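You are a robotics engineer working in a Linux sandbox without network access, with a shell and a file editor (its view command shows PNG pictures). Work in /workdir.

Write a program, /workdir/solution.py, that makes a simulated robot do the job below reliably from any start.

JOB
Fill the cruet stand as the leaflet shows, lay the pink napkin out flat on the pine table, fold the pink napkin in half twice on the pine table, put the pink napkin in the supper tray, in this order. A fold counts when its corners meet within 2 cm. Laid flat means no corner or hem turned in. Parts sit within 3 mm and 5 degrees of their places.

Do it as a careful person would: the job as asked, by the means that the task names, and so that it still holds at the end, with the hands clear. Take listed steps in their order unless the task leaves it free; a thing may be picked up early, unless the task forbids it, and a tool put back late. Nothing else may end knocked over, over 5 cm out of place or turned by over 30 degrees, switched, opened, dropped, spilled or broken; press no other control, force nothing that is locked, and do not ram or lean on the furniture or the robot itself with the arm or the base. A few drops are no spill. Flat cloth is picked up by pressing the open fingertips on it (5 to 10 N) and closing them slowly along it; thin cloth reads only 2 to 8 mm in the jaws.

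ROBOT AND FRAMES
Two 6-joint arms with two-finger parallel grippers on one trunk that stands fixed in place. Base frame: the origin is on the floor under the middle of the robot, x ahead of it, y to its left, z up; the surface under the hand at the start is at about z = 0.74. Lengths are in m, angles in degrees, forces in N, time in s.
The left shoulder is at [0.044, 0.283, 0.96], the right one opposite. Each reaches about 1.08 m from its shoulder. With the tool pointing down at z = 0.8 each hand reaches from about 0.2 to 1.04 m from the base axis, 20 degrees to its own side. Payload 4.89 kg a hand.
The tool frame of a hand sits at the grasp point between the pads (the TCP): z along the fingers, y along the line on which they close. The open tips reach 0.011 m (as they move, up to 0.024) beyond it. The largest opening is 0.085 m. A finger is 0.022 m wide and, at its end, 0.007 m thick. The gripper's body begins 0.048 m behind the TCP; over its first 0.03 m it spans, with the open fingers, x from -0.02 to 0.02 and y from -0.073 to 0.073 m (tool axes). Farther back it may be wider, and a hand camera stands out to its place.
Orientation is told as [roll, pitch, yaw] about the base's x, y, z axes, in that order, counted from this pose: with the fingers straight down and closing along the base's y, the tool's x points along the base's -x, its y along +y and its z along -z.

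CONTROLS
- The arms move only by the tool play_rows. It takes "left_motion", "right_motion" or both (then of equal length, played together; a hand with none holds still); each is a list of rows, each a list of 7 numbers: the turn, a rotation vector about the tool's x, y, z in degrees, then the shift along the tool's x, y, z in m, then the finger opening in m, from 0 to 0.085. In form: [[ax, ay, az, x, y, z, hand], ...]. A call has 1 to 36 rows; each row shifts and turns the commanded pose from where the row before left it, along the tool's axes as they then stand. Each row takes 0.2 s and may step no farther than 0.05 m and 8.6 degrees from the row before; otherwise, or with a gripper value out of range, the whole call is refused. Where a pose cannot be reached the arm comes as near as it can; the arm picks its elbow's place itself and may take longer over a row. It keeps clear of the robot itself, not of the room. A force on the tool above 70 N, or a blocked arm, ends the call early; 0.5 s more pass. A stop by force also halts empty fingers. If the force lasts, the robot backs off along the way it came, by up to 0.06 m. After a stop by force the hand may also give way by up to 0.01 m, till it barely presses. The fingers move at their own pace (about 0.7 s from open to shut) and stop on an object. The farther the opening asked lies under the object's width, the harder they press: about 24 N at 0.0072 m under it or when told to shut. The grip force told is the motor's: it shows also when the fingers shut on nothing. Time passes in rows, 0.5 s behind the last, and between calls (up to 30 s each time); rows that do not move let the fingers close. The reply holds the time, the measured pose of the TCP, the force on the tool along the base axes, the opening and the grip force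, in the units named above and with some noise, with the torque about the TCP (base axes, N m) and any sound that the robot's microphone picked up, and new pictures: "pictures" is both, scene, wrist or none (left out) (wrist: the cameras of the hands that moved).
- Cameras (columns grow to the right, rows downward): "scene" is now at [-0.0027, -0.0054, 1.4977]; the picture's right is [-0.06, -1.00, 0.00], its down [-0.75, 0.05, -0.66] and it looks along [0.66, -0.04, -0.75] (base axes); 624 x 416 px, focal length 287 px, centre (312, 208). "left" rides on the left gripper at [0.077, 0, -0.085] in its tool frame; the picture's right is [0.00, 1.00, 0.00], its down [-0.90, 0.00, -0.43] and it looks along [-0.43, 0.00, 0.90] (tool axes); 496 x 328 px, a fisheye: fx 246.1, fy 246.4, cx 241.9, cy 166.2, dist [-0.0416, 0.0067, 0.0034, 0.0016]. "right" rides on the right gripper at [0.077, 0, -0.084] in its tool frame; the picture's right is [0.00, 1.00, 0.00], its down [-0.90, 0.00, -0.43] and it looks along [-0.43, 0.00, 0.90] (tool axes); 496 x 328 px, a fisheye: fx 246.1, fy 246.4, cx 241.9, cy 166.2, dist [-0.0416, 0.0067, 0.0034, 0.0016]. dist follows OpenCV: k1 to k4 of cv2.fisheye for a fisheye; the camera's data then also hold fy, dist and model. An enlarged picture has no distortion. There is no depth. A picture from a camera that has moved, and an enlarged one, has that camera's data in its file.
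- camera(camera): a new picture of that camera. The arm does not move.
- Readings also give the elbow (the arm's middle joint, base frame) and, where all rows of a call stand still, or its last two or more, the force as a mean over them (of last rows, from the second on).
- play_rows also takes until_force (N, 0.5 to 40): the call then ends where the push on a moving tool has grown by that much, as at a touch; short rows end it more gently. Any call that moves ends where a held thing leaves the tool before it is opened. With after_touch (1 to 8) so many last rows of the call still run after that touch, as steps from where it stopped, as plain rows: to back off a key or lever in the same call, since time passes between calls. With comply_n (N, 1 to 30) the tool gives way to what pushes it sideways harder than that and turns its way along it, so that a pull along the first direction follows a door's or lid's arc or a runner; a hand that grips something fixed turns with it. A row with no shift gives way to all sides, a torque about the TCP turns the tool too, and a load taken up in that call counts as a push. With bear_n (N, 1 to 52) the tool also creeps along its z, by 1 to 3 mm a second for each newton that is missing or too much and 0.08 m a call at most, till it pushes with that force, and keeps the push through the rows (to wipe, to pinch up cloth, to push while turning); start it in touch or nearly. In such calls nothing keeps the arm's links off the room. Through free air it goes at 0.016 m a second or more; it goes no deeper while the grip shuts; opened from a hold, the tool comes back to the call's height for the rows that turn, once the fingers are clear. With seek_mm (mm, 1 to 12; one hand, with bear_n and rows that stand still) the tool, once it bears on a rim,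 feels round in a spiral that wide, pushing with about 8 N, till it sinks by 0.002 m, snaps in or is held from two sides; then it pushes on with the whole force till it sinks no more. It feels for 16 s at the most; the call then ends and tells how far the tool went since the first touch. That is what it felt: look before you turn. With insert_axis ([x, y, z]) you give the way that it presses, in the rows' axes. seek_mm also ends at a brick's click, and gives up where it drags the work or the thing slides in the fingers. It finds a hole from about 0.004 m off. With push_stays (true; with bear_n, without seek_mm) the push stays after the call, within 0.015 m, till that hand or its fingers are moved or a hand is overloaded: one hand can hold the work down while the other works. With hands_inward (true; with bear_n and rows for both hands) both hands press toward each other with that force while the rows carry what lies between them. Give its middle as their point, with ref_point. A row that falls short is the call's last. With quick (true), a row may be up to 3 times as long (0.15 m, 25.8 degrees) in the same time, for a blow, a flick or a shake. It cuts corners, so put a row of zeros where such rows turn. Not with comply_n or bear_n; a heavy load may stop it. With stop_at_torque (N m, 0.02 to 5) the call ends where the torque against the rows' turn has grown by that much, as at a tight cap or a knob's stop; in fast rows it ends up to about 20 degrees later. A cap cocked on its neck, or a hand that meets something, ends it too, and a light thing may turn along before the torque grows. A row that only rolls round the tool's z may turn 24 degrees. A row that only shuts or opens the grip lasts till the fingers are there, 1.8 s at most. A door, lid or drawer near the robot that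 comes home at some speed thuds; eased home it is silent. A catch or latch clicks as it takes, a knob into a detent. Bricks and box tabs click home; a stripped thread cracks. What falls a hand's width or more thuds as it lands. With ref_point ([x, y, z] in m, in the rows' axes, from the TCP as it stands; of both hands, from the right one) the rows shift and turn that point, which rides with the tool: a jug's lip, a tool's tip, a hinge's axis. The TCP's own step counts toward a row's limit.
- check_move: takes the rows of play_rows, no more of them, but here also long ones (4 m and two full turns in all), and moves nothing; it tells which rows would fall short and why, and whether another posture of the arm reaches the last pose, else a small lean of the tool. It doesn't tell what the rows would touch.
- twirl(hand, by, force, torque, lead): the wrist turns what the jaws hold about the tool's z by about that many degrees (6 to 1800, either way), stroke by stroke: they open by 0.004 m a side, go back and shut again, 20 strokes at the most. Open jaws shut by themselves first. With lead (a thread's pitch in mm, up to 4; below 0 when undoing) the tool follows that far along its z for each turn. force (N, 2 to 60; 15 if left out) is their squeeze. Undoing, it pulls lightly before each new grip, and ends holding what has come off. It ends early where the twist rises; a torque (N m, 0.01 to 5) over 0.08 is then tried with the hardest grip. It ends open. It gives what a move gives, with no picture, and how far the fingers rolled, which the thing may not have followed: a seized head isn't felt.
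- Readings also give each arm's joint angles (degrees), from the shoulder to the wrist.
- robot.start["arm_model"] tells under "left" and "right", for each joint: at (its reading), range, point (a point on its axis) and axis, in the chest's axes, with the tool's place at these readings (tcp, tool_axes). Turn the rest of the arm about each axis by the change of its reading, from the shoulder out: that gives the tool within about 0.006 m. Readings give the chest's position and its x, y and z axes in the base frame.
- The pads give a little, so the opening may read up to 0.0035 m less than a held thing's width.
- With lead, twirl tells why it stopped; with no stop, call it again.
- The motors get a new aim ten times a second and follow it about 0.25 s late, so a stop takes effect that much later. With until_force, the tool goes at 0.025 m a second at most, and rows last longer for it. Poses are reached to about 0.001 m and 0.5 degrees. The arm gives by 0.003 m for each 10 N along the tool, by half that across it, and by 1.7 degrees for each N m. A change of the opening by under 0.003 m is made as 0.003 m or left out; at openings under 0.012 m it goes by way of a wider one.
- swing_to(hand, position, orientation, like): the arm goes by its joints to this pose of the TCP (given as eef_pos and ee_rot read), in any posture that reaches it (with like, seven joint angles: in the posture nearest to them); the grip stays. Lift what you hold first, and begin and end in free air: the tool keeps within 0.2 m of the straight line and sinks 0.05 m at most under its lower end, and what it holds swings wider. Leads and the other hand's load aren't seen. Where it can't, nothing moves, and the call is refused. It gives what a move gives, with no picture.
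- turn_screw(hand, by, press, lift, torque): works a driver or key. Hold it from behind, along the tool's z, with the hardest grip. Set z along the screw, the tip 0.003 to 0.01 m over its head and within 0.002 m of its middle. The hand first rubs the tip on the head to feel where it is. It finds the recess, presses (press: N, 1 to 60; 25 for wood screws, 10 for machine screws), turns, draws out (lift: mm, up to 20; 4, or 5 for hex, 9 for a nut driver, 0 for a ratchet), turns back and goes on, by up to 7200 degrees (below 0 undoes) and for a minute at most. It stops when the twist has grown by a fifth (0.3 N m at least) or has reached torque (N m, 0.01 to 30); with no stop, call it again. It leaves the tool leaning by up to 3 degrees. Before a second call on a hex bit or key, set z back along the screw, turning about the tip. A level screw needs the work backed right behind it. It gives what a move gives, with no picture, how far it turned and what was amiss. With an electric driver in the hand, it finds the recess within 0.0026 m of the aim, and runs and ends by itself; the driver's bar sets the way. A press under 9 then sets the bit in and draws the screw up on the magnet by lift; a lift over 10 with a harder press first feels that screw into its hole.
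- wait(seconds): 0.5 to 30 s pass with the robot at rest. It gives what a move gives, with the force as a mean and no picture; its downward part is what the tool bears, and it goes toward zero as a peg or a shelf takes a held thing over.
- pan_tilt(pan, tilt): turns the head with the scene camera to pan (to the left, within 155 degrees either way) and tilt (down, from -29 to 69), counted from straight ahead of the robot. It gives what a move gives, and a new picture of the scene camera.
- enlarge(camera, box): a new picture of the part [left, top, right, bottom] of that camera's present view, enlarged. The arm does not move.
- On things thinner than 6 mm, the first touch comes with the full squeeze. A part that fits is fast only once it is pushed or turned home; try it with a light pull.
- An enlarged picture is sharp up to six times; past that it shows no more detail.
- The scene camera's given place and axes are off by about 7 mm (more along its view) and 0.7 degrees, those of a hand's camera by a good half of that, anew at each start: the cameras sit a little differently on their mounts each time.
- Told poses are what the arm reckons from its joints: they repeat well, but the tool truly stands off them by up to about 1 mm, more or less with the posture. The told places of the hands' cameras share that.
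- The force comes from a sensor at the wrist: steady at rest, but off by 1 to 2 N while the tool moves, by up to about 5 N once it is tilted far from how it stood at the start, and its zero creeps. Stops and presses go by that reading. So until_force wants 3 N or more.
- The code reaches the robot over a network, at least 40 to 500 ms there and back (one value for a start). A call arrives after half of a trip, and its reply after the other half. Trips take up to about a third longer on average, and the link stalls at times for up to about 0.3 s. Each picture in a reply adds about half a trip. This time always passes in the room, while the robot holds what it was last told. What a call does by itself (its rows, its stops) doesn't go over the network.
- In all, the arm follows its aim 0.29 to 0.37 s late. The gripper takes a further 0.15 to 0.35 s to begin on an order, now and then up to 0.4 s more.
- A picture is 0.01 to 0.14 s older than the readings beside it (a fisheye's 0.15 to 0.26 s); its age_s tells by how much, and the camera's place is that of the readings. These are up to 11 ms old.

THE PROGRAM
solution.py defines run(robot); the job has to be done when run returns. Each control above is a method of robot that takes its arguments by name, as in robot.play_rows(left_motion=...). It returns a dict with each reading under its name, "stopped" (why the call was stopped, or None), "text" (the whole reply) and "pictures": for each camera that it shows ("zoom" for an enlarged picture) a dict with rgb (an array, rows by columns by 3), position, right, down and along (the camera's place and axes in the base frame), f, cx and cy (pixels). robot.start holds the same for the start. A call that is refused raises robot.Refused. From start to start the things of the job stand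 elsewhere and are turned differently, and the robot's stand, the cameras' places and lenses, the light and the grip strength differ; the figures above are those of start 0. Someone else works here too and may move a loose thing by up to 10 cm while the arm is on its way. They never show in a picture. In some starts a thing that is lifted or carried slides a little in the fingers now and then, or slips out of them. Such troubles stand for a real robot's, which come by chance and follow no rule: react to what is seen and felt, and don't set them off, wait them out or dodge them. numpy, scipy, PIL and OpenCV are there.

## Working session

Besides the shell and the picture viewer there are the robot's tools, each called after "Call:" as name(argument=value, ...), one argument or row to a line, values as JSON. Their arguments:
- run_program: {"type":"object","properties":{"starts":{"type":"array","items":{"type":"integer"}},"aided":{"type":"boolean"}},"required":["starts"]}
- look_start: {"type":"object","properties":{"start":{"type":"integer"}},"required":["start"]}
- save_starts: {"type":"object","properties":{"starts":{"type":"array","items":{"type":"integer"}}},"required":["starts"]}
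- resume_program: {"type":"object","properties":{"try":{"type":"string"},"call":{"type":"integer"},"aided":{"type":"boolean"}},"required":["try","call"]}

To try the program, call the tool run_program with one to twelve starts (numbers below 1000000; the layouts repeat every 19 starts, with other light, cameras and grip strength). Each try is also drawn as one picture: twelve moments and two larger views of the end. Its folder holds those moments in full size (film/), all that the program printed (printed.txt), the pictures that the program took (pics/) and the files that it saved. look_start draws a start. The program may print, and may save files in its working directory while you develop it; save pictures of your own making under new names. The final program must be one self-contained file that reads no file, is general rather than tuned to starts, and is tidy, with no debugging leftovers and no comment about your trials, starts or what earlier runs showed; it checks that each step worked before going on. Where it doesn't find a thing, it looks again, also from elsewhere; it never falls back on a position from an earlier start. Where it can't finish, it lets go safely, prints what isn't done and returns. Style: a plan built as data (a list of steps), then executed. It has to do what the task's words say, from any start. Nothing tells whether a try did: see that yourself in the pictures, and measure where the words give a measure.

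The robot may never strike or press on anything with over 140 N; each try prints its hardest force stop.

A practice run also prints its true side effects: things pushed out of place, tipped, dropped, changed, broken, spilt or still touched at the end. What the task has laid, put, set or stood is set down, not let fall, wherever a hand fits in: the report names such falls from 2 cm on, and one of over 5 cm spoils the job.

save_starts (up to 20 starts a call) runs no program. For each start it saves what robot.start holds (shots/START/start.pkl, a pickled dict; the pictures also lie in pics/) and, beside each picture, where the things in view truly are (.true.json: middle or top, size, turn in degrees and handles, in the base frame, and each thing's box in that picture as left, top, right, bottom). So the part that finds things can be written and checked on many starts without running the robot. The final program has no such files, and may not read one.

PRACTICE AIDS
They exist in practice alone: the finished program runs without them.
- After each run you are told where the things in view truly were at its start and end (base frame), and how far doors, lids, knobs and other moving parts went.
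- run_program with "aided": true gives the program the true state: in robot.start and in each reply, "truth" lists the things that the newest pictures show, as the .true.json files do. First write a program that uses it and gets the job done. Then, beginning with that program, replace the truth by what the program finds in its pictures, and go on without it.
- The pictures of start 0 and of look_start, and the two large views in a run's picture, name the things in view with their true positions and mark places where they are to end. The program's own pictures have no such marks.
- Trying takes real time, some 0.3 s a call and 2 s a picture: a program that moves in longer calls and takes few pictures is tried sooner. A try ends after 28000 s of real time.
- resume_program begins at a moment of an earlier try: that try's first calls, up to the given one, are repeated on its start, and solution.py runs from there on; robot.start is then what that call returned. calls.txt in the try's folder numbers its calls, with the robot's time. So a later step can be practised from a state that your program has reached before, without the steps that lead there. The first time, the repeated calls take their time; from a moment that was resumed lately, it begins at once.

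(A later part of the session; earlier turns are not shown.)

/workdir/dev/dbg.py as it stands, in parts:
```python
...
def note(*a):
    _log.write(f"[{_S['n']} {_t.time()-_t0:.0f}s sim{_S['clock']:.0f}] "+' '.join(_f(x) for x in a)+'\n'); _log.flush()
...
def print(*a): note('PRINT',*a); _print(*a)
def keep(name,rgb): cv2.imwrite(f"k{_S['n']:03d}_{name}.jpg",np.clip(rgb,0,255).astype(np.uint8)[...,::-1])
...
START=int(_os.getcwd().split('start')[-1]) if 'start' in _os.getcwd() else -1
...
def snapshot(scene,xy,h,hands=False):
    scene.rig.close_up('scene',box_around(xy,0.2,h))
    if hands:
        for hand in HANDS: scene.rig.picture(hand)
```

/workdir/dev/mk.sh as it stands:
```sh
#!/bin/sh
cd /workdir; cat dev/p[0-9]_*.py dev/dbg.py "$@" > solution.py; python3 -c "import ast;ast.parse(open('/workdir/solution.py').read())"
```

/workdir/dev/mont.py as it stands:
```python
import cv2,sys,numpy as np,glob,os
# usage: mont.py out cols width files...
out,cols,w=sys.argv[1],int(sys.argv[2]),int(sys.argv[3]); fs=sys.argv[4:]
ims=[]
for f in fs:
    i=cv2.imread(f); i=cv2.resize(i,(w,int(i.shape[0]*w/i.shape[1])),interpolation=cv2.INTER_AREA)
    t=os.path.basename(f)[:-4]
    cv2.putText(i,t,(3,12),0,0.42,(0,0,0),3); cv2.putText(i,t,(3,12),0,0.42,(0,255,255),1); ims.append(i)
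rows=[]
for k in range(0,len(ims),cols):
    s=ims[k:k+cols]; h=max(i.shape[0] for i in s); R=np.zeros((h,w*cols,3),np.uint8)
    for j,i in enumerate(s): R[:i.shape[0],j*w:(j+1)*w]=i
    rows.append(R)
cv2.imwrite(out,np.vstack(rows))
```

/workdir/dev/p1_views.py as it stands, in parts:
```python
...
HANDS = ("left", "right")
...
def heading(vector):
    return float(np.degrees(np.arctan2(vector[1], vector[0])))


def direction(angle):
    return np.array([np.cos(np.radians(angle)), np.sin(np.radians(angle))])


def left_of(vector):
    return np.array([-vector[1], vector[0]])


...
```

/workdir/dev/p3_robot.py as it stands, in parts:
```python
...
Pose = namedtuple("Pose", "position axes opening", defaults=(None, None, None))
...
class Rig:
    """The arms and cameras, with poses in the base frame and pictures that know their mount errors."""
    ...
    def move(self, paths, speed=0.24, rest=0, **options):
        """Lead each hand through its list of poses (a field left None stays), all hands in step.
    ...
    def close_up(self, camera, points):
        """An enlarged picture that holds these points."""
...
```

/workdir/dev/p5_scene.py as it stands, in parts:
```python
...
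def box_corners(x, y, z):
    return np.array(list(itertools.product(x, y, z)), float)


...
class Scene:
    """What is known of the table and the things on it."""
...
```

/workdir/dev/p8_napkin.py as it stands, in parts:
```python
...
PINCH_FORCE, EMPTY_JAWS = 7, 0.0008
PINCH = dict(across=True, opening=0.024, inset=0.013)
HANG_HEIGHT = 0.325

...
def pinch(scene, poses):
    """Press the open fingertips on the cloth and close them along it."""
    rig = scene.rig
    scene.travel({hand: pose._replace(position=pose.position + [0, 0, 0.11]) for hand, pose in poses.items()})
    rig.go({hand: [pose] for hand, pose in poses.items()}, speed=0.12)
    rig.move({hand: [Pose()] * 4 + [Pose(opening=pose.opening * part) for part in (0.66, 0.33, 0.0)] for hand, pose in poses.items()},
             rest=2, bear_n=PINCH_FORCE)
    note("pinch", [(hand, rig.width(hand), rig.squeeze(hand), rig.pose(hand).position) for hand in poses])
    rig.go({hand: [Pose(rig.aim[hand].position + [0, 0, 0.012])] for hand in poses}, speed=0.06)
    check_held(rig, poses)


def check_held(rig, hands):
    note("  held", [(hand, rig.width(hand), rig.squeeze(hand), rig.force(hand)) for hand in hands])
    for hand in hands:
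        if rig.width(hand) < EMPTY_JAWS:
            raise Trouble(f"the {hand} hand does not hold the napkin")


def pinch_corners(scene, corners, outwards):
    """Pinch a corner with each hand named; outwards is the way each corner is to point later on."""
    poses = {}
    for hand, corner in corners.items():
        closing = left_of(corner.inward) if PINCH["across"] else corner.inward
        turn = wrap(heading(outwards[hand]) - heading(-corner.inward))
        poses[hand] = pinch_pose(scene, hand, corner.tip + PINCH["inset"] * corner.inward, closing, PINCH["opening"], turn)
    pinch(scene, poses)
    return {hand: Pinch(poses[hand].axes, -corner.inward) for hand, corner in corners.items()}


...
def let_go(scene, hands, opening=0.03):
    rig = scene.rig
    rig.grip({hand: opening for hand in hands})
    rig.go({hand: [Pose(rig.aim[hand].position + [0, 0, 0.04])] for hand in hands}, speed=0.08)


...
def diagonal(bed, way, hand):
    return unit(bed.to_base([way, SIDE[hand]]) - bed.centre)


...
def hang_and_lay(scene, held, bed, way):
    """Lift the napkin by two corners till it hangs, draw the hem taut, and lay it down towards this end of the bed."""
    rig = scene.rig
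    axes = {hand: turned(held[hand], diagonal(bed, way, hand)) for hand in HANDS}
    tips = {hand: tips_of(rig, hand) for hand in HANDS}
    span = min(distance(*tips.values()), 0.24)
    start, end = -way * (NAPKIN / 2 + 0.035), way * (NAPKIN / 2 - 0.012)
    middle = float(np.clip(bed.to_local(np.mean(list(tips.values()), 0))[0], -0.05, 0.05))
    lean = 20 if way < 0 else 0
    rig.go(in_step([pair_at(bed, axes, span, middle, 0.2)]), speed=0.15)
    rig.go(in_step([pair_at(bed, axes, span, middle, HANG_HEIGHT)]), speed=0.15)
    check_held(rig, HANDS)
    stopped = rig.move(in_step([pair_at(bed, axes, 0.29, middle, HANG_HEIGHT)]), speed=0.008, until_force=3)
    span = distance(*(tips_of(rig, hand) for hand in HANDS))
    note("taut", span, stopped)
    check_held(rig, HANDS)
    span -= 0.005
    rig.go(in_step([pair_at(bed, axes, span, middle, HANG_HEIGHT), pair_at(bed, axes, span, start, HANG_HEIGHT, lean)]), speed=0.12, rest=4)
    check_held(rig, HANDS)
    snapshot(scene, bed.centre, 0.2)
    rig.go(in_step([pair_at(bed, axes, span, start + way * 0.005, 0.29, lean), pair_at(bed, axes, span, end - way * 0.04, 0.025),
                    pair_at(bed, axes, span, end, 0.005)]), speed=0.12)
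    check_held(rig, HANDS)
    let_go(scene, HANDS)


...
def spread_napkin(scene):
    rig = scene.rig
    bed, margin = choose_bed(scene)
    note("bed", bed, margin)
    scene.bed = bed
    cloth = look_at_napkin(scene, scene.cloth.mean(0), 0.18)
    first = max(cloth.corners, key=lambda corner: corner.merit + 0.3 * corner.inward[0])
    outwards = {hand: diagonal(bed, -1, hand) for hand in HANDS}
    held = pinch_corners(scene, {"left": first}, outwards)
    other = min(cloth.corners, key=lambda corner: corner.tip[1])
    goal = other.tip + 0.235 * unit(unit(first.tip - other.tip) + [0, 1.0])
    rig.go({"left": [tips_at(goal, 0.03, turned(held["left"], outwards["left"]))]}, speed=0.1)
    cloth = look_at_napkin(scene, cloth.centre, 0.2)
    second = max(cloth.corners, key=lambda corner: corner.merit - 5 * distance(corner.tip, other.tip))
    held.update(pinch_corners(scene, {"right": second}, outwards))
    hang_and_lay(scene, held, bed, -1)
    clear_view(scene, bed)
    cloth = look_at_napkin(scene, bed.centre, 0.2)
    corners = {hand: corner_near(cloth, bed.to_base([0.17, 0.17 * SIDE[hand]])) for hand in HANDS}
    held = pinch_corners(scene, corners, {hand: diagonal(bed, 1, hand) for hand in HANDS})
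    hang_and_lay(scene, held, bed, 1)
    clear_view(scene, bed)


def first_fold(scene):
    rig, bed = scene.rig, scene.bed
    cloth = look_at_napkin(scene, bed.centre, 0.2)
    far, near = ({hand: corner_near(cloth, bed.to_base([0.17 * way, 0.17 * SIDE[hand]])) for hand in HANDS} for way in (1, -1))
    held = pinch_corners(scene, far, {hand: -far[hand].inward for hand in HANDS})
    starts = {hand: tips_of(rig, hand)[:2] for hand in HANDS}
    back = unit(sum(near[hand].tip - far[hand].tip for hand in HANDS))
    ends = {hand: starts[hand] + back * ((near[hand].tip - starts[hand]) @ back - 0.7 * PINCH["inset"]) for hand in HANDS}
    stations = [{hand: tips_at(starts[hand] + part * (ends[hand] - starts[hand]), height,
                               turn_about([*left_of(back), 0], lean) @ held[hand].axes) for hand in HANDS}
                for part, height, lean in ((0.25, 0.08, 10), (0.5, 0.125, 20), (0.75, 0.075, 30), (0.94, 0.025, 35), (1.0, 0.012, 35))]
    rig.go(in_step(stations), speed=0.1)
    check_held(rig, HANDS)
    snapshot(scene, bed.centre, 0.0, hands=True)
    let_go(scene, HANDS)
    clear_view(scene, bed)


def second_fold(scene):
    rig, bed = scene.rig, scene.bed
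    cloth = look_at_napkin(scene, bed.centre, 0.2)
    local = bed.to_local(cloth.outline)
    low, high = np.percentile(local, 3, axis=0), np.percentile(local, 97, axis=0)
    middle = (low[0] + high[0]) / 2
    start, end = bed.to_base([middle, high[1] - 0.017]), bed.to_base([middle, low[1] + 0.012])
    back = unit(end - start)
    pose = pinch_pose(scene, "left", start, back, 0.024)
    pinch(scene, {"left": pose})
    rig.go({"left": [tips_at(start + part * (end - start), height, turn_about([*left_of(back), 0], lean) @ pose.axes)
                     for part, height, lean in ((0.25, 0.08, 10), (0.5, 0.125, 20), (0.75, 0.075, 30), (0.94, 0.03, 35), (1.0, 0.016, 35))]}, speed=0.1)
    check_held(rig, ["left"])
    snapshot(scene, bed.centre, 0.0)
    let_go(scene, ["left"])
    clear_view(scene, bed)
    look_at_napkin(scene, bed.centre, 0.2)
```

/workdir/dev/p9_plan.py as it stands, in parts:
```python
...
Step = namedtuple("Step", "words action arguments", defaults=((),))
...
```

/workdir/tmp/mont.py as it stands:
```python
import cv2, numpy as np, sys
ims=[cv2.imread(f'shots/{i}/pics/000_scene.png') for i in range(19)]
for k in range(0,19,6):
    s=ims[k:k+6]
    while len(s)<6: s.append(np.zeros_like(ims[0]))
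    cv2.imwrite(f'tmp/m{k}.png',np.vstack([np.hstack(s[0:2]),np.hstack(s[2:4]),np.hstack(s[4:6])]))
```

```bash
cd /workdir; tail -14 runs/008_start82/moves.txt | cut -c1-260; echo; tail -14 runs/008_start44/moves.txt | cut -c1-260; echo; tail -10 runs/008_start63/moves.txt | cut -c1-260; sed -n 1,30p runs/008_start82/moves.txt | cut -c1-400; cat dev/e4.py | head -80
```

```text
26 t32.5 enlarge camera=scene box=[201, 115, 376, 276]  
27 t32.5 enlarge camera=scene box=[346, 119, 533, 287]  
28 t32.5 enlarge camera=scene box=[243, 182, 374, 285]  
29 t55.1 play_rows left_motion=20 L [0.4339, 0.069, 0.8811] [0.1, 0.0, -115.3] F[0.3, -0.8, 0.6] w0.0301 g0.0 
30 t57.0 play_rows left_motion=5 L [0.4342, 0.0695, 0.7706] [0.1, 0.1, -115.2] F[0.1, -1.1, 0.2] w0.0301 g0.0 
31 t60.6 play_rows left_motion=9 bear_n=7 L [0.4349, 0.069, 0.7649] [0.2, 0.0, -115.2] F[1.5, -2.4, 6.9] w0.0021 g21.9 
32 t61.9 play_rows left_motion=1 L [0.4338, 0.0692, 0.7733] [0.1, 0.0, -115.2] F[-0.1, -1.2, -0.3] w0.0021 g22.6 
33 t63.8 play_rows left_motion=5 L [0.4716, 0.1386, 0.791] [-0.2, 0.1, -134.8] F[0.2, -1.2, -0.9] w0.0021 g22.2 
34 t63.8 enlarge camera=scene box=[235, 176, 380, 289]  
35 t69.0 play_rows right_motion=18 R [0.5232, -0.0665, 0.8804] [-0.1, 0.2, 1.5] F[0.1, 0.2, 0.4] w0.0297 g0.0 
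36 t70.8 play_rows right_motion=5 R [0.5233, -0.0667, 0.7706] [-0.1, 0.1, 1.5] F[0.1, -0.1, 0.3] w0.0297 g0.1 
37 t78.9 play_rows right_motion=9 bear_n=7 R [0.5238, -0.0661, 0.7654] [0.0, 0.0, 1.5] F[0.9, -1.2, 7.1] w0.0 g1.7 
38 t80.0 play_rows right_motion=1 R [0.5234, -0.0664, 0.775] [-0.1, 0.2, 1.5] F[0.4, -0.1, 0.4] w0.0 g0.1 
39 t81.8 play_rows left_motion=1 right_motion=1 L [0.4711, 0.1387, 0.7911] [-0.3, 0.1, -134.7] F[0.1, -0.8, -0.6] w0.0605 g0.0 R [0.5234, -0.0664, 0.7749] [-0.1, 0.2, 1.5] F[0.3, -0.4, 0.5] w0.0605 g0.1 

26 t29.4 enlarge camera=scene box=[198, 97, 389, 274]  
27 t29.4 enlarge camera=scene box=[356, 103, 561, 287]  
28 t29.4 enlarge camera=scene box=[242, 176, 386, 291]  
29 t51.0 play_rows left_motion=20 L [0.4346, 0.0678, 0.881] [0.0, -0.1, -115.0] F[0.6, 0.2, 0.4] w0.0236 g0.1 
30 t52.7 play_rows left_motion=5 L [0.435, 0.0681, 0.7706] [0.1, -0.1, -114.9] F[0.6, -0.5, 0.6] w0.0236 g0.0 
31 t56.3 play_rows left_motion=9 bear_n=7 L [0.4356, 0.0682, 0.7655] [0.2, 0.1, -115.0] F[1.6, 0.5, 4.6] w0.0016 g34.2 
32 t57.2 play_rows left_motion=1 L [0.4343, 0.0677, 0.7751] [0.1, 0.1, -115.0] F[0.2, 0.4, -0.2] w0.0016 g33.2 
33 t58.8 play_rows left_motion=4 L [0.4706, 0.1376, 0.792] [-0.1, 0.1, -125.0] F[0.4, -0.3, 0.1] w0.0016 g33.3 
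34 t58.8 enlarge camera=scene box=[233, 169, 394, 296]  
35 t63.6 play_rows right_motion=18 R [0.5203, -0.063, 0.8817] [-0.1, -0.1, 1.4] F[0.1, 0.1, 0.0] w0.024 g0.0 
36 t65.4 play_rows right_motion=5 R [0.5201, -0.0633, 0.7711] [-0.1, -0.1, 1.4] F[-0.3, 0.1, 0.1] w0.024 g0.0 
37 t68.9 play_rows right_motion=9 bear_n=7 R [0.5206, -0.0632, 0.7658] [0.0, -0.2, 1.5] F[0.3, 1.0, 6.4] w0.0 g23.4 
38 t69.9 play_rows right_motion=1 R [0.5202, -0.0634, 0.7744] [-0.1, -0.1, 1.5] F[0.1, -0.3, 0.0] w0.0 g23.7 
39 t71.6 play_rows left_motion=1 right_motion=1 L [0.4706, 0.1374, 0.792] [-0.1, 0.1, -124.9] F[0.8, 0.1, 0.0] w0.0604 g0.1 R [0.5194, -0.0636, 0.7742] [-0.1, -0.1, 1.5] F[0.5, 0.1, -0.1] w0.0596 g0.2 

24 t35.8 enlarge camera=scene box=[348, 131, 504, 271]  
25 t35.8 enlarge camera=scene box=[119, 120, 287, 245]  
26 t35.8 enlarge camera=scene box=[230, 126, 372, 258]  
27 t35.8 enlarge camera=scene box=[347, 131, 501, 271]  
28 t35.8 enlarge camera=scene box=[259, 183, 366, 271]  
29 t60.9 play_rows left_motion=20 L [0.4326, 0.0676, 0.8812] [0.0, 0.0, -114.8] F[0.2, 0.5, -0.9] w0.016 g0.0 
30 t62.9 play_rows left_motion=5 L [0.4323, 0.0679, 0.7716] [0.0, 0.0, -114.8] F[0.1, 0.1, -0.1] w0.016 g0.0 
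31 t66.6 play_rows left_motion=9 bear_n=7 L [0.4333, 0.0676, 0.7654] [0.3, 0.0, -114.8] F[0.6, -0.8, 6.8] w0.0 g35.4 
32 t67.8 play_rows left_motion=1 L [0.4321, 0.0678, 0.7741] [0.3, 0.0, -114.8] F[0.6, 0.6, -0.3] w0.0 g34.9 
33 t69.8 play_rows left_motion=1 right_motion=1 L [0.4321, 0.0678, 0.7743] [0.3, 0.0, -114.8] F[0.8, 0.5, -0.6] w0.0596 g0.0 R [0.3996, -0.5412, 1.0993] [0.1, 0.1, 0.0] F[0.5, 0.2, 0.0] w0.0604 g0.2 
1 t1.6 play_rows left_motion=1 right_motion=1 L [0.4614, 0.4802, 1.0283] [0.0, 0.0, 0.0] F[0.0, 0.1, 0.1] w0.0851 g0.1 R [0.5606, -0.0151, 1.0144] [0.0, -0.1, 0.0] F[0.0, 0.0, -0.2] w0.0851 g0.1 
clock: 1.6
left_eef_pos: [0.4614, 0.4802, 1.0283]
left_ee_rot: [0.0, 0.0, 0.0]
left_contact_force: [0.0, 0.1, 0.1]
left_mean force: [0.0, -0.02, 0.01]
left_moment: [-0.02, 0.0, 0.0]
left_gripper_width: 0.0851
left_grip_force: 0.1
left_joint angles: [-27.8, -12.9, 0.0, 118.2, 105.4, 90.0, -27.8]
left_elbow: [-0.0199, 0.3701, 1.3738]
right_eef_pos: [0.5606, -0.0151, 1.0144]
right_ee_rot: [0.0, -0.1, 0.0]
right_contact_force: [0.0, 0.0, -0.2]
right_mean force: [-0.01, -0.01, 0.0]
right_moment: [0.0, -0.01, 0.0]
right_gripper_width: 0.0851
right_grip_force: 0.1
right_joint angles: [27.0, 20.8, 0.0, 84.1, 105.0, 90.0, 27.0]
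right_elbow: [0.191, -0.345, 1.357]
left joints allow a turn about the tool's z of: [140.0, -200.0]
right joints allow a turn about the tool's z of: [140.0, -200.0]
chest position: [-0.0, -0.0, 0.96]
chest axes: [[1.0, 0.0, 0.0], [0.0, 1.0, 0.0], [0.0, 0.0, 1.0]]
head pan, tilt: [4.7, 50.8]
['stopped', 'text', 'clock', 'left_eef_pos', 'left_ee_rot', 'left_contact_force', 'left_mean force', 'left_moment', 'left_gripper_width', 'left_grip_force', 'left_joint angles', 'left_elbow', 'right_eef_pos', 'right_ee_rot', 'right_contact_force', 'right_mean force', 'right_moment', 'right_gripper_width', 'right_grip_force', 'right_joint angles', 'right_elbow', "left joints allow a turn about the 
2 t5.5 play_rows left_motion=15 right_motion=15 L [0.4009, 0.5403, 1.0999] [0.0, 0.0, 0.0] F[0.2, -0.9, 0.0] w0.0851 g0.0 R [0.4, -0.5393, 1.1002] [0.1, 0.0, 0.0] F[-0.6, 0.4, 0.5] w0.0851 g0.0 
3 t5.5 camera camera=scene  
4 t9.3 play_rows left_motion=13 right_motion=13 L [0.5901, 0.4181, 1.02] [-0.1, 10.1, 0.0] F[-1.2, -1.1, -0.5] w0.0851 g0.0 R [0.5897, -0.121, 1.0202] [-0.2, 10.0, 0.0] F[-0.2, -0.5, -0.2] w0.0851 g0.1 
5 t10.6 wait seconds=0.5 L [0.5903, 0.4182, 1.02] [-0.1, 10.0, 0.0] F[-1.1, -0.4, -0.9] w0.0851 g0.1 R [0.5897, -0.1213, 1.0198] [-0.1, 10.0, 0.0] F[-0.2, -0.6, -0.2] w0.0851 g0.0 
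import json
def run(robot):
    b=Bot(robot)
    json.dump(robot.start['truth'],open('truth.json','w'))
    st=thing(robot.start,'cruet stand'); tb=thing(robot.start,'pine table'); edge=tb['top'][0]-0.34
    x=edge+0.2
    for yaw,z,dx in ((0,1.02,0),(70,0.95,0.03),(-70,0.95,-0.03),(0,0.90,0.05)):
        b.path({'left':[([x+dx,0.33,z],ori(yaw,10),None),(None,None,None,2)],'right':[([x+dx,-0.2,z],ori(yaw,10),None),(None,None,None,2)]},pictures='wrist')
    b.path({'left':[([0.4,0.55,1.1],ori(0),None)],'right':[([0.4,-0.5,1.1],ori(0),None)]},pictures='scene')
    zoom_at(b,[edge+0.25,0.3,0.74],0.45)
    zoom_at(b,[edge+0.25,-0.2,0.74],0.45)
    c=np.array(st['centre']); yaw=wrap90(st['yaw']-90)
    for pitch,dz in((25,0.2),(0,0.12)):
        R=ori(yaw,pitch); al=R@[-0.43,0,0.9]; cam=np.r_[c[:2],0.758]-al*(dz+0.06); p=cam-R@[0.077,0,-0.085]
        p[2]=max(p[2],0.89)
        r=b.path({'left':[(np.r_[p[:2],1.0],R,None),(p,R,None),(None,None,None,2)]},pictures='wrist')
        v=r['pictures']['left']
        u=proj(v,np.r_[c[:2],0.758]); robot.enlarge(camera='left',box=[int(u[0]-120),int(max(0,u[1]-60)),int(u[0]+120),int(u[1]+60)])
    for nm in ('salt pot','pepper pot','vinegar bottle','oil bottle','mustard pot','mustard lid'):
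        c=np.array(thing(robot.start,nm)['centre'])
        r=b.path({'left':[(np.r_[c[:2],0.90],ori(0),None),(None,None,None,2)]},pictures='wrist')
        v=r['pictures']['left']; u=proj(v,c); robot.enlarge(camera='left',box=[int(u[0]-45),int(u[1]-45),int(u[0]+45),int(u[1]+45)])
```

```bash
cd /workdir; python3 - <<'E'
import re
s=open('dev/p8_napkin.py').read()
s=s.replace('''PINCH = dict(across=True, opening=0.024, inset=0.013)
''','''Nip = namedtuple("Nip", "slant opening inset")
NIPS = dict(heap=Nip(90, 0.04, 0.022), fine=Nip(0, 0.03, 0.016), fold=Nip(0, 0.03, 0.016))
''')
s=s.replace('''    rig.move({hand: [Pose()] * 4 + [Pose(opening=pose.opening * part) for part in (0.66, 0.33, 0.0)] for hand, pose in poses.items()},
             rest=2, bear_n=PINCH_FORCE)
''','''    rig.move({hand: [Pose()] * 4 + [Pose(opening=opening) for opening in (*np.linspace(pose.opening, 0.013, 5)[1:], 0.0)]
              for hand, pose in poses.items()}, rest=3, bear_n=PINCH_FORCE)
''')
s=s.replace('''    check_held(rig, poses)
''','''    jaws(scene, poses)
    check_held(rig, poses)
''')
s=s.replace('def pinch_corners(scene, corners, outwards):','def pinch_corners(scene, corners, outwards, nip):')
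s=s.replace('''        closing = left_of(corner.inward) if PINCH["across"] else corner.inward
''','''        closing = direction(heading(corner.inward) + nip.slant * np.sign(corner.inward[0] * -corner.inward[1]))
''')
s=s.replace('PINCH["inset"] * corner.inward, closing, PINCH["opening"], turn','nip.inset * corner.inward, closing, nip.opening, turn')
s=s.replace('{"left": first}, outwards)','{"left": first}, outwards, NIPS["heap"])').replace('{"right": second}, outwards)','{"right": second}, outwards, NIPS["heap"])')
s=s.replace('{hand: diagonal(bed, 1, hand) for hand in HANDS})','{hand: diagonal(bed, 1, hand) for hand in HANDS}, NIPS["fine"])')
s=s.replace('{hand: -far[hand].inward for hand in HANDS})','{hand: -far[hand].inward for hand in HANDS}, NIPS["fold"])')
s=s.replace('0.7 * PINCH["inset"]','0.7 * NIPS["fold"].inset')
s=s.replace('''    check_held(rig, HANDS)
    let_go(scene, HANDS)


def clear''','''    check_held(rig, HANDS)
    jaws(scene, HANDS)
    let_go(scene, HANDS)


def clear''')
s=s.replace("    snapshot(scene, bed.centre, 0.0, hands=True)\n","    jaws(scene, HANDS)\n")
s=s.replace("    snapshot(scene, bed.centre, 0.0)\n","    jaws(scene, ['left'])\n")
open('dev/p8_napkin.py','w').write(s)
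E
cat >> dev/dbg.py <<'E'
def jaws(scene,hands):
    for hand in hands:
        p=scene.rig.pose(hand); t=p.position+p.axes[:,2]*0.024
        v=scene.rig.close_up(hand,[t+d for d in box_corners((-0.035,0.035),(-0.035,0.035),(-0.02,0.02))]); keep('jaw'+hand[0],v.rgb)
E
cat > dev/x1.py <<'E'
PLAN=[PLAN[0],Step('spread',spread_napkin),Step('f1',first_fold),Step('f2',second_fold)]
_v={6:Nip(0,0.03,0.016),2:Nip(0,0.024,0.017),14:Nip(0,0.036,0.02),11:Nip(45,0.03,0.02),18:Nip(0,0.03,0.012),4:Nip(45,0.03,0.016)}[START%19]
NIPS.update(fine=_v,fold=_v); note(_v)
def _run(robot):
    scene=Scene(Rig(robot))
    try:
        for step in PLAN: step.action(scene,*step.arguments)
    except Trouble as t: print(step.words,t)
E
python3 -c "
import numpy as np
for inw in ([-1,-1],[-1,1],[1,-1],[1,1]):
    print(inw,(np.degrees(np.arctan2(inw[1],inw[0]))+45*np.sign(inw[0]*-inw[1]))%360)"
sh dev/mk.sh dev/x1.py
```

```text
[-1, -1] 180.0
[-1, 1] 180.0
[1, -1] 0.0
[1, 1] 0.0
```

Call:
run_program(
  starts=[6,2,14,11,18,4],
  aided=true,
)

```text
start 6: the program ran to its end; ended at 60 s after 33 calls; force stops 0; side effects: none; picture: runs/009_start6/film.png
truly, at the start (base frame, m): cruet stand middle [0.635, 0.605, 0.779], turned -177.0 degrees; salt pot middle [0.622, 0.341, 0.773], turned 23.0 degrees; pepper pot middle [0.533, 0.337, 0.773], turned -124.0 degrees; vinegar bottle middle [0.748, 0.352, 0.789], turned -137.0 degrees; oil bottle middle [0.49, 0.405, 0.789], turned -150.0 degrees; mustard pot middle [0.595, 0.198, 0.761], turned -23.0 degrees; mustard lid middle [0.804, 0.514, 0.753], turned 21.0 degrees; pink napkin middle [0.563, 0.046, 0.757], its own corners [[0.566, 0.133, 0.741], [0.643, 0.051, 0.741], [0.529, -0.07, 0.741], [0.421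, 0.07, 0.741]], 31% lying open; pine table top [0.75, 0.08, 0.74], turned -90.0 degrees; supper tray top [0.627, -0.288, 0.744], turned -67.0 degrees; supper tray middle [0.627, -0.288, 0.749], turned -67.0 degrees
truly, at the end (base frame, m): cruet stand middle [0.635, 0.605, 0.779], turned -177.0 degrees; salt pot middle [0.622, 0.341, 0.773], turned 23.0 degrees; pepper pot middle [0.533, 0.337, 0.773], turned -124.0 degrees; vinegar bottle middle [0.748, 0.352, 0.789], turned -137.0 degrees; oil bottle middle [0.49, 0.405, 0.789], turned -150.0 degrees; mustard pot middle [0.595, 0.198, 0.761], turned -23.0 degrees; mustard lid middle [0.804, 0.514, 0.753], turned 21.0 degrees; pink napkin middle [0.561, 0.046, 0.756], its own corners [[0.566, 0.133, 0.741], [0.643, 0.051, 0.741], [0.529, -0.071, 0.741], [0.41, 0.072, 0.743]], 32% lying open; pine table top [0.75, 0.08, 0.74], turned -90.0 degrees; supper tray top [0.627, -0.288, 0.744], turned -67.0 degrees; supper tray middle [0.627, -0.288, 0.749], turned -67.0 degrees
spread the left hand does not hold the napkin

start 2: the program ran to its end; ended at 62 s after 33 calls; force stops 0; side effects: supper napkin is still touched; picture: runs/009_start2/film.png
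truly, at the start (base frame, m): cruet stand middle [0.713, 0.416, 0.779], turned 89.0 degrees; salt pot middle [0.601, 0.253, 0.773], turned -48.0 degrees; pepper pot middle [0.54, 0.557, 0.773], turned -32.0 degrees; vinegar bottle middle [0.464, 0.532, 0.789], turned -45.0 degrees; oil bottle middle [0.411, 0.429, 0.789], turned -55.0 degrees; mustard pot middle [0.421, 0.288, 0.761], turned 2.0 degrees; mustard lid middle [0.605, 0.428, 0.753], turned -136.0 degrees; pink napkin middle [0.521, 0.106, 0.76], its own corners [[0.561, 0.167, 0.741], [0.575, 0.04, 0.743], [0.431, 0.024, 0.741], [0.403, 0.149, 0.741]], 25% lying open; pine table top [0.7, 0.08, 0.74], turned -90.0 degrees; supper tray top [0.681, -0.297, 0.744], turned -73.0 degrees; supper tray middle [0.681, -0.297, 0.749], turned -73.0 degrees
truly, at the end (base frame, m): cruet stand middle [0.713, 0.416, 0.779], turned 89.0 degrees; salt pot middle [0.601, 0.253, 0.773], turned -48.0 degrees; pepper pot middle [0.54, 0.557, 0.773], turned -32.0 degrees; vinegar bottle middle [0.464, 0.532, 0.789], turned -45.0 degrees; oil bottle middle [0.411, 0.429, 0.789], turned -55.0 degrees; mustard pot middle [0.421, 0.288, 0.761], turned 2.0 degrees; mustard lid middle [0.605, 0.428, 0.753], turned -136.0 degrees; pink napkin middle [0.519, 0.108, 0.759], its own corners [[0.561, 0.167, 0.741], [0.575, 0.04, 0.743], [0.431, 0.024, 0.741], [0.395, 0.146, 0.741]], 26% lying open; pine table top [0.7, 0.08, 0.74], turned -90.0 degrees; supper tray top [0.681, -0.297, 0.744], turned -73.0 degrees
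spread the left hand does not hold the napkin

start 14: the program ran to its end; ended at 67 s after 33 calls; force stops 0; side effects: none; picture: runs/009_start14/film.png
truly, at the start (base frame, m): cruet stand middle [0.832, 0.41, 0.779], turned -97.0 degrees; salt pot middle [0.576, 0.492, 0.773], turned 70.0 degrees; pepper pot middle [0.611, 0.146, 0.773], turned 166.0 degrees; vinegar bottle middle [0.679, 0.576, 0.789], turned -28.0 degrees; oil bottle middle [0.641, 0.448, 0.789], turned -58.0 degrees; mustard pot middle [0.675, 0.352, 0.761], turned -14.0 degrees; mustard lid middle [0.679, 0.232, 0.753], turned 19.0 degrees; pink napkin middle [0.682, -0.047, 0.756], its own corners [[0.701, 0.04, 0.741], [0.745, -0.08, 0.741], [0.645, -0.164, 0.741], [0.554, -0.008, 0.741]], 28% lying open; pine table top [0.8, 0.03, 0.74], turned -90.0 degrees; supper tray top [0.741, -0.358, 0.744], turned -108.0 degrees; supper tray middle [0.741, -0.358, 0.749], turned -108.0 degrees; cruet leaflet middle [1.014, 0.192, 0.873], turned -86.0 degrees
truly, at the end (base frame, m): cruet stand middle [0.832, 0.41, 0.779], turned -97.0 degrees; salt pot middle [0.576, 0.492, 0.773], turned 70.0 degrees; pepper pot middle [0.611, 0.146, 0.773], turned 166.0 degrees; vinegar bottle middle [0.679, 0.576, 0.789], turned -28.0 degrees; oil bottle middle [0.641, 0.448, 0.789], turned -58.0 degrees; mustard pot middle [0.675, 0.352, 0.761], turned -14.0 degrees; mustard lid middle [0.679, 0.232, 0.753], turned 19.0 degrees; pink napkin middle [0.682, -0.047, 0.756], its own corners [[0.702, 0.04, 0.741], [0.745, -0.08, 0.741], [0.645, -0.164, 0.741], [0.546, -0.008, 0.743]], 28% lying open; pine table top [0.8, 0.03, 0.74], turned -90.0 degrees; supper tray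 top [0.741, -0.358, 0.744], turned -108.0 degrees; supper tray middle [0.741, -0.358, 0.749], turned -108.0 degrees
spread the left hand does not hold the napkin

start 11: the program ran to its end; ended at 190 s after 92 calls; force stops 0; side effects: supper napkin is still touched; picture: runs/009_start11/film.png
truly, at the start (base frame, m): cruet stand middle [0.73, 0.506, 0.779], turned 11.0 degrees; salt pot middle [0.561, 0.293, 0.773], turned 1.0 degrees; pepper pot middle [0.511, 0.41, 0.773], turned -54.0 degrees; vinegar bottle middle [0.501, 0.172, 0.789], turned 53.0 degrees; oil bottle middle [0.502, 0.473, 0.789], turned -106.0 degrees; mustard pot middle [0.772, 0.365, 0.761], turned 79.0 degrees; mustard lid middle [0.595, 0.13, 0.753], turned 17.0 degrees; pink napkin middle [0.678, 0.022, 0.758], its own corners [[0.676, 0.105, 0.741], [0.752, 0.014, 0.741], [0.7, -0.103, 0.741], [0.538, 0.028, 0.741]], 29% lying open; pine table top [0.8, 0.03, 0.74], turned -90.0 degrees; supper tray top [0.69, -0.359, 0.744], turned -109.0 degrees
truly, at the end (base frame, m): cruet stand middle [0.73, 0.506, 0.779], turned 11.0 degrees; salt pot middle [0.561, 0.293, 0.773], turned 1.0 degrees; pepper pot middle [0.511, 0.41, 0.773], turned -54.0 degrees; vinegar bottle middle [0.501, 0.172, 0.789], turned 53.0 degrees; oil bottle middle [0.502, 0.473, 0.789], turned -106.0 degrees; mustard pot middle [0.772, 0.365, 0.761], turned 79.0 degrees; mustard lid middle [0.595, 0.13, 0.753], turned 17.0 degrees; pink napkin middle [0.566, -0.108, 0.749], its own corners [[0.53, -0.152, 0.742], [0.505, -0.209, 0.757], [0.514, -0.216, 0.745], [0.486, -0.022, 0.752]], 32% lying open; pine table top [0.8, 0.03, 0.74], turned -90.0 degrees; supper tray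 middle [0.69, -0.359, 0.749], turned -109.0 degrees
f2 the left hand fell short

start 18: the program ran to its end; ended at 64 s after 36 calls; force stops 0; side effects: none; picture: runs/009_start18/film.png
truly, at the start (base frame, m): cruet stand middle [0.808, 0.457, 0.779], turned 102.0 degrees; salt pot middle [0.701, 0.538, 0.773], turned -94.0 degrees; pepper pot middle [0.917, 0.312, 0.773], turned 61.0 degrees; vinegar bottle middle [0.749, 0.208, 0.789], turned 133.0 degrees; oil bottle middle [0.544, 0.444, 0.789], turned 173.0 degrees; mustard pot middle [0.62, 0.491, 0.761], turned 141.0 degrees; mustard lid middle [0.659, 0.393, 0.753], turned 117.0 degrees; pink napkin middle [0.75, -0.007, 0.758], its own corners [[0.78, 0.066, 0.741], [0.82, -0.047, 0.741], [0.669, -0.109, 0.741], [0.615, 0.026, 0.742]], 29% lying open; pine table top [0.85, 0.03, 0.74], turned -90.0 degrees; supper tray top [0.854, -0.25, 0.744], turned -67.0 degrees
truly, at the end (base frame, m): cruet stand middle [0.808, 0.457, 0.779], turned 102.0 degrees; salt pot middle [0.701, 0.538, 0.773], turned -94.0 degrees; pepper pot middle [0.917, 0.312, 0.773], turned 61.0 degrees; vinegar bottle middle [0.749, 0.208, 0.789], turned 133.0 degrees; oil bottle middle [0.544, 0.444, 0.789], turned 173.0 degrees; mustard pot middle [0.62, 0.491, 0.761], turned 141.0 degrees; mustard lid middle [0.659, 0.393, 0.753], turned 117.0 degrees; pink napkin middle [0.743, 0.006, 0.756], its own corners [[0.782, 0.066, 0.741], [0.82, -0.047, 0.741], [0.667, -0.109, 0.741], [0.623, 0.087, 0.741]], 37% lying open; pine table top [0.85, 0.03, 0.74], turned -90.0 degrees; supper tray top [0.854, -0.25, 0.744], turned -67.0 degrees; supper tray middle [0.854, -0.25, 0.749], turned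 -67.0 degrees
spread stopped in row 1 (left hand): the held thing left the tool; the commanded pose is now the measured one

start 4: the program ran to its end; ended at 114 s after 59 calls; force stops 0; side effects: none; picture: runs/009_start4/film.png
truly, at the start (base frame, m): cruet stand middle [0.784, 0.389, 0.779], turned -109.0 degrees; salt pot middle [0.591, 0.169, 0.773], turned -102.0 degrees; pepper pot middle [0.583, 0.302, 0.773], turned 34.0 degrees; vinegar bottle middle [0.543, 0.388, 0.789], turned -69.0 degrees; oil bottle middle [0.605, 0.377, 0.789], turned 178.0 degrees; mustard pot middle [0.623, 0.569, 0.761], turned 112.0 degrees; mustard lid middle [0.455, 0.445, 0.753], turned -162.0 degrees; pink napkin middle [0.556, 0.035, 0.76], its own corners [[0.59, 0.12, 0.741], [0.626, 0.009, 0.741], [0.524, -0.072, 0.741], [0.423, 0.09, 0.741]], 30% lying open; pine table top [0.75, 0.03, 0.74], turned -90.0 degrees; supper tray top [0.707, -0.247, 0.744], turned -99.0 degrees; supper tray middle [0.707, -0.247, 0.749], turned -99.0 degrees
truly, at the end (base frame, m): cruet stand middle [0.784, 0.389, 0.779], turned -109.0 degrees; salt pot middle [0.591, 0.169, 0.773], turned -102.0 degrees; pepper pot middle [0.583, 0.302, 0.773], turned 34.0 degrees; vinegar bottle middle [0.543, 0.388, 0.789], turned -69.0 degrees; oil bottle middle [0.605, 0.377, 0.789], turned 178.0 degrees; mustard pot middle [0.623, 0.569, 0.761], turned 112.0 degrees; mustard lid middle [0.455, 0.445, 0.753], turned -162.0 degrees; pink napkin middle [0.575, -0.006, 0.746], its own corners [[0.673, 0.12, 0.741], [0.716, -0.161, 0.747], [0.407, -0.149, 0.747], [0.445, 0.127, 0.741]], 84% lying open; pine table top [0.75, 0.03, 0.74], turned -90.0 degrees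; supper tray top [0.707, -0.247, 0.744], turned -99.0 degrees; supper tray middle [0.707, -0.247, 0.749], turned -99.0 degrees; cruet leaflet middle [0.994, 0.2, 0.873], turned -90.0 degrees
spread the left hand does not hold the napkin
```

```bash
cd /workdir; for s in 6 2 14 18 4 11; do echo == $s; grep -v cwd runs/009_start$s/log.txt | cut -c1-210; done; python3 dev/mont.py tmp/m.png 6 260 runs/009_start{6,2,14,18}/k*jaw*.jpg runs/009_start4/k*jaw*
```

```text
== 6
[0 0s sim0] Nip(slant=0, opening=0.03, inset=0.016)
[27 101s sim28] bed Frame(centre=array([0.617, 0.07 ]), yaw=0) 0.008051
[28 104s sim28] CLOTH area 0.3659 open 0.31 top 0.8 [[0.566, 0.133, 0.741], [0.643, 0.051, 0.741], [0.529, -0.07, 0.741], [0.421, 0.07, 0.741]]
[31 140s sim59] pinch [('left', 0.0012, 1.0, array([0.4438, 0.0617, 0.7649]))]
[33 145s sim60]   held [('left', 0.0005, 0.0, array([ 0. ,  0.6, -0.7]))]
[33 145s sim60] PRINT spread the left hand does not hold the napkin
[33 145s sim60] END
== 2
[0 0s sim0] Nip(slant=0, opening=0.024, inset=0.017)
[27 108s sim33] bed Frame(centre=array([0.618, 0.02 ]), yaw=15) 0.05065
[28 112s sim33] CLOTH area 0.2925 open 0.25 top 0.806 [[0.561, 0.167, 0.741], [0.575, 0.04, 0.743], [0.431, 0.024, 0.741], [0.403, 0.149, 0.741]]
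[31 139s sim61] pinch [('left', 0.0007, 43.3, array([0.417 , 0.1355, 0.7649]))]
[33 147s sim62]   held [('left', 0.0005, 44.1, array([ 0.3,  0.4, -0.5]))]
[33 147s sim62] PRINT spread the left hand does not hold the napkin
[33 147s sim62] END
== 14
[0 0s sim0] Nip(slant=0, opening=0.036, inset=0.02)
[27 107s sim32] bed Frame(centre=array([ 0.663, -0.041]), yaw=0) 0.011
[28 111s sim32] CLOTH area 0.3239 open 0.28 top 0.795 [[0.701, 0.04, 0.741], [0.745, -0.08, 0.741], [0.645, -0.164, 0.741], [0.554, -0.008, 0.741]]
[31 148s sim66] pinch [('left', 0.0007, 0.2, array([ 0.5695, -0.0195,  0.7652]))]
[33 154s sim67]   held [('left', 0.0005, 0.1, array([ 0. , -0.1, -0.1]))]
[33 154s sim67] PRINT spread the left hand does not hold the napkin
[33 154s sim67] END
== 18
[0 0s sim0] Nip(slant=0, opening=0.03, inset=0.012)
[27 103s sim31] bed Frame(centre=array([0.686, 0.026]), yaw=0) 0.006109
[28 107s sim31] CLOTH area 0.3502 open 0.29 top 0.799 [[0.78, 0.066, 0.741], [0.82, -0.047, 0.741], [0.669, -0.109, 0.741], [0.615, 0.026, 0.742]]
[31 131s sim59] pinch [('left', 0.0011, 22.0, array([0.6351, 0.016 , 0.7654]))]
[33 137s sim60]   held [('left', 0.0008, 21.6, array([-0.1,  0.4, -0.5]))]
[35 148s sim62] CLOTH area 0.3345 open 0.37 top 0.798 [[0.782, 0.066, 0.741], [0.82, -0.047, 0.741], [0.667, -0.109, 0.741], [0.624, 0.087, 0.741]]
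[36 150s sim64]   stop stopped in row 1 (left hand): the held thing left the tool; the commanded pose is now the measured one []
[36 150s sim64] PRINT spread stopped in row 1 (left hand): the held thing left the tool; the commanded pose is now the measured one
[36 150s sim64] END
== 4
[0 0s sim0] Nip(slant=45, opening=0.03, inset=0.016)
[27 106s sim30] bed Frame(centre=array([ 0.5752, -0.0064]), yaw=-5) 0.009786
[28 110s sim30] CLOTH area 0.3509 open 0.3 top 0.807 [[0.59, 0.12, 0.741], [0.626, 0.009, 0.741], [0.524, -0.072, 0.741], [0.423, 0.09, 0.741]]
[31 146s sim62] pinch [('left', 0.0019, 3.6, array([0.4411, 0.0889, 0.7649]))]
[33 152s sim63]   held [('left', 0.0019, 4.0, array([-0.1, -0.3,  0.3]))]
[35 159s sim64] CLOTH area 0.3439 open 0.35 top 0.801 [[0.591, 0.122, 0.741], [0.626, 0.009, 0.741], [0.497, -0.092, 0.741], [0.467, 0.168, 0.757]]
[38 198s sim76] pinch [('right', 0.0019, 40.7, array([ 0.4987, -0.0568,  0.7651]))]
[40 204s sim77]   held [('right', 0.0019, 40.5, array([ 0.3, -0.2, -0.6]))]
[42 225s sim81]   held [('left', 0.0019, 3.6, array([-0.1,  0.1, -0.2])), ('right', 0.0019, 41.0, array([ 0.4, -0.1, -0.1]))]
[43 241s sim86]   stop stopped in row 19 (left hand): the force on the tool changed by as much as was asked; the commanded pose now lies on the row's line, as far along as the tool got []
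[43 241s sim86] taut 0.2637 stopped in row 19 (left hand): the force on the tool changed by as much as was asked; the commanded pose now lies on the row's line, as far along as the tool got
[43 241s sim86]   held [('left', 0.0019, 4.2, array([ 0. , -0.6, -0.1])), ('right', 0.0019, 40.7, array([0.9, 1.2, 0.1]))]
[44 255s sim90]   held [('left', 0.0019, 4.2, array([ 0.63, -0.4 ,  0.21])), ('right', 0.0019, 41.2, array([0.48, 0.31, 0.53]))]
[46 276s sim95]   held [('left', 0.0019, 3.6, array([ 0.3,  0.5, -0.2])), ('right', 0.0019, 40.7, array([ 0.7, -0.4,  0.3]))]
[53 292s sim102] CLOTH area 0.8815 open 0.79 top 0.771 [[0.666, 0.106, 0.741], [0.703, -0.161, 0.75], [0.398, -0.148, 0.749], [0.443, 0.126, 0.741]]
[56 318s sim113] pinch [('left', 0.0, 33.2, array([0.6941, 0.1262, 0.7651])), ('right', 0.0, 33.1, array([ 0.7057, -0.1342,  0.7829]))]
[59 325s sim114]   held [('left', 0.0, 32.5, array([-0.1,  0.3, -0.2])), ('right', 0.0, 33.0, array([-0.1, -0.2,  0.5]))]
[59 325s sim114] PRINT spread the left hand does not hold the napkin
[59 325s sim114] END
== 11
[0 0s sim0] Nip(slant=45, opening=0.03, inset=0.02)
[27 97s sim28] bed Frame(centre=array([ 0.653, -0.04 ]), yaw=0) 0.009
[28 102s sim28] CLOTH area 0.3333 open 0.29 top 0.8 [[0.676, 0.105, 0.741], [0.752, 0.014, 0.741], [0.7, -0.103, 0.741], [0.538, 0.028, 0.741]]
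[31 136s sim59] pinch [('left', 0.0021, 5.7, array([0.5578, 0.0212, 0.7653]))]
[33 142s sim60]   held [('left', 0.0021, 4.9, array([-0.1, -0.1, -0.1]))]
[35 152s sim62] CLOTH area 0.2171 open 0.29 top 0.796 [[0.684, 0.112, 0.741], [0.752, 0.013, 0.741], [0.664, -0.103, 0.741], [0.598, 0.118, 0.753]]
[38 198s sim75] pinch [('right', 0.0021, 32.1, array([ 0.659 , -0.0767,  0.7657]))]
[40 204s sim76]   held [('right', 0.0021, 31.5, array([-0.1,  0.8, -0.4]))]
[42 225s sim80]   held [('left', 0.0021, 5.7, array([-0.5,  0.2,  0. ])), ('right', 0.0021, 31.7, array([ 0.2,  0.9, -0.6]))]
[43 250s sim86]   stop stopped in row 31 (left hand): the force on the tool changed by as much as was asked; the commanded pose now lies on the row's line, as far along as the tool got []
[43 250s sim86] taut 0.2817 stopped in row 31 (left hand): the force on the tool changed by as much as was asked; the commanded pose now lies on the row's line, as far along as the tool got
[43 250s sim86]   held [('left', 0.0021, 5.9, array([ 0.2, -1.1,  0.5])), ('right', 0.0021, 32.0, array([-0.1,  1.2,  0.2]))]
[44 264s sim90]   held [('left', 0.0021, 5.6, array([-0.32, -0.99,  0.02])), ('right', 0.0021, 32.2, array([ 0.03, -0.25,  0.5 ]))]
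[46 283s sim95]   held [('left', 0.0021, 5.3, array([ 0.5, -0.7,  0.6])), ('right', 0.0021, 31.8, array([1. , 1.2, 1. ]))]
[53 297s sim101] CLOTH area 0.9759 open 0.9 top 0.76 [[0.797, 0.127, 0.743], [0.799, -0.184, 0.741], [0.492, -0.195, 0.749], [0.545, 0.103, 0.741]]
[56 336s sim117] pinch [('left', 0.0023, 3.2, array([0.7838, 0.1132, 0.7656])), ('right', 0.0016, 32.1, array([ 0.7842, -0.1658,  0.7656]))]
[59 345s sim118]   held [('left', 0.0016, 31.5, array([-0.4, -0.5,  0.2])), ('right', 0.0016, 31.5, array([ 0.1,  0.8, -0.3]))]
[61 358s sim122]   held [('left', 0.0016, 31.4, array([-0.1, -0.1,  0. ])), ('right', 0.0016, 31.7, array([ 0.3,  0.5, -0.8]))]
[62 370s sim126]   stop stopped in row 16 (left hand): the force on the tool changed by as much as was asked; the commanded pose now lies on the row's line, as far along as the tool got []
[62 370s sim126] taut 0.2902 stopped in row 16 (left hand): the force on the tool changed by as much as was asked; the commanded pose now lies on the row's line, as far along as the tool got
[62 370s sim126]   held [('left', 0.0016, 31.8, array([-0.1, -2.5,  0.1])), ('right', 0.0016, 32.3, array([-0.6,  2.4, -0.2]))]
[63 384s sim130]   held [('left', 0.0016, 31.6, array([-0.34, -0.94, -0.46])), ('right', 0.0016, 31.8, array([ 0.31,  0.45, -0.76]))]
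[65 405s sim135]   held [('left', 0.0016, 31.7, array([-0.5, -0.7,  0.1])), ('right', 0.0016, 31.7, array([0.6, 0.8, 0.5]))]
[72 422s sim143] CLOTH area 1.018 open 0.93 top 0.762 [[0.801, 0.105, 0.75], [0.808, -0.199, 0.741], [0.512, -0.225, 0.743], [0.511, 0.075, 0.741]]
[75 457s sim158] pinch [('left', 0.0021, 5.8, array([0.7903, 0.0926, 0.7652])), ('right', 0.0037, 4.7, array([ 0.7943, -0.1822,  0.7655]))]
[78 465s sim159]   held [('left', 0.0021, 5.4, array([-0.4,  0. ,  0.1])), ('right', 0.0021, 31.7, array([0.2, 0.2, 0. ]))]
[79 491s sim164]   held [('left', 0.0021, 5.1, array([ 0.3, -1.9,  0.2])), ('right', 0.0021, 32.2, array([-1.4,  0.4,  1. ]))]
[86 515s sim172] CLOTH area 0.5517 open 0.49 top 0.764 [[0.487, 0.088, 0.746], [0.505, -0.215, 0.758], [0.516, -0.223, 0.743], [0.512, 0.078, 0.741]]
[89 545s sim184] pinch [('left', 0.0016, 31.8, array([0.5773, 0.0867, 0.7694]))]
[91 549s sim185]   held [('left', 0.0016, 31.6, array([ 0.3, -0.1,  0.3]))]
[92 570s sim190] PRINT f2 the left hand fell short
[92 570s sim190] END
```

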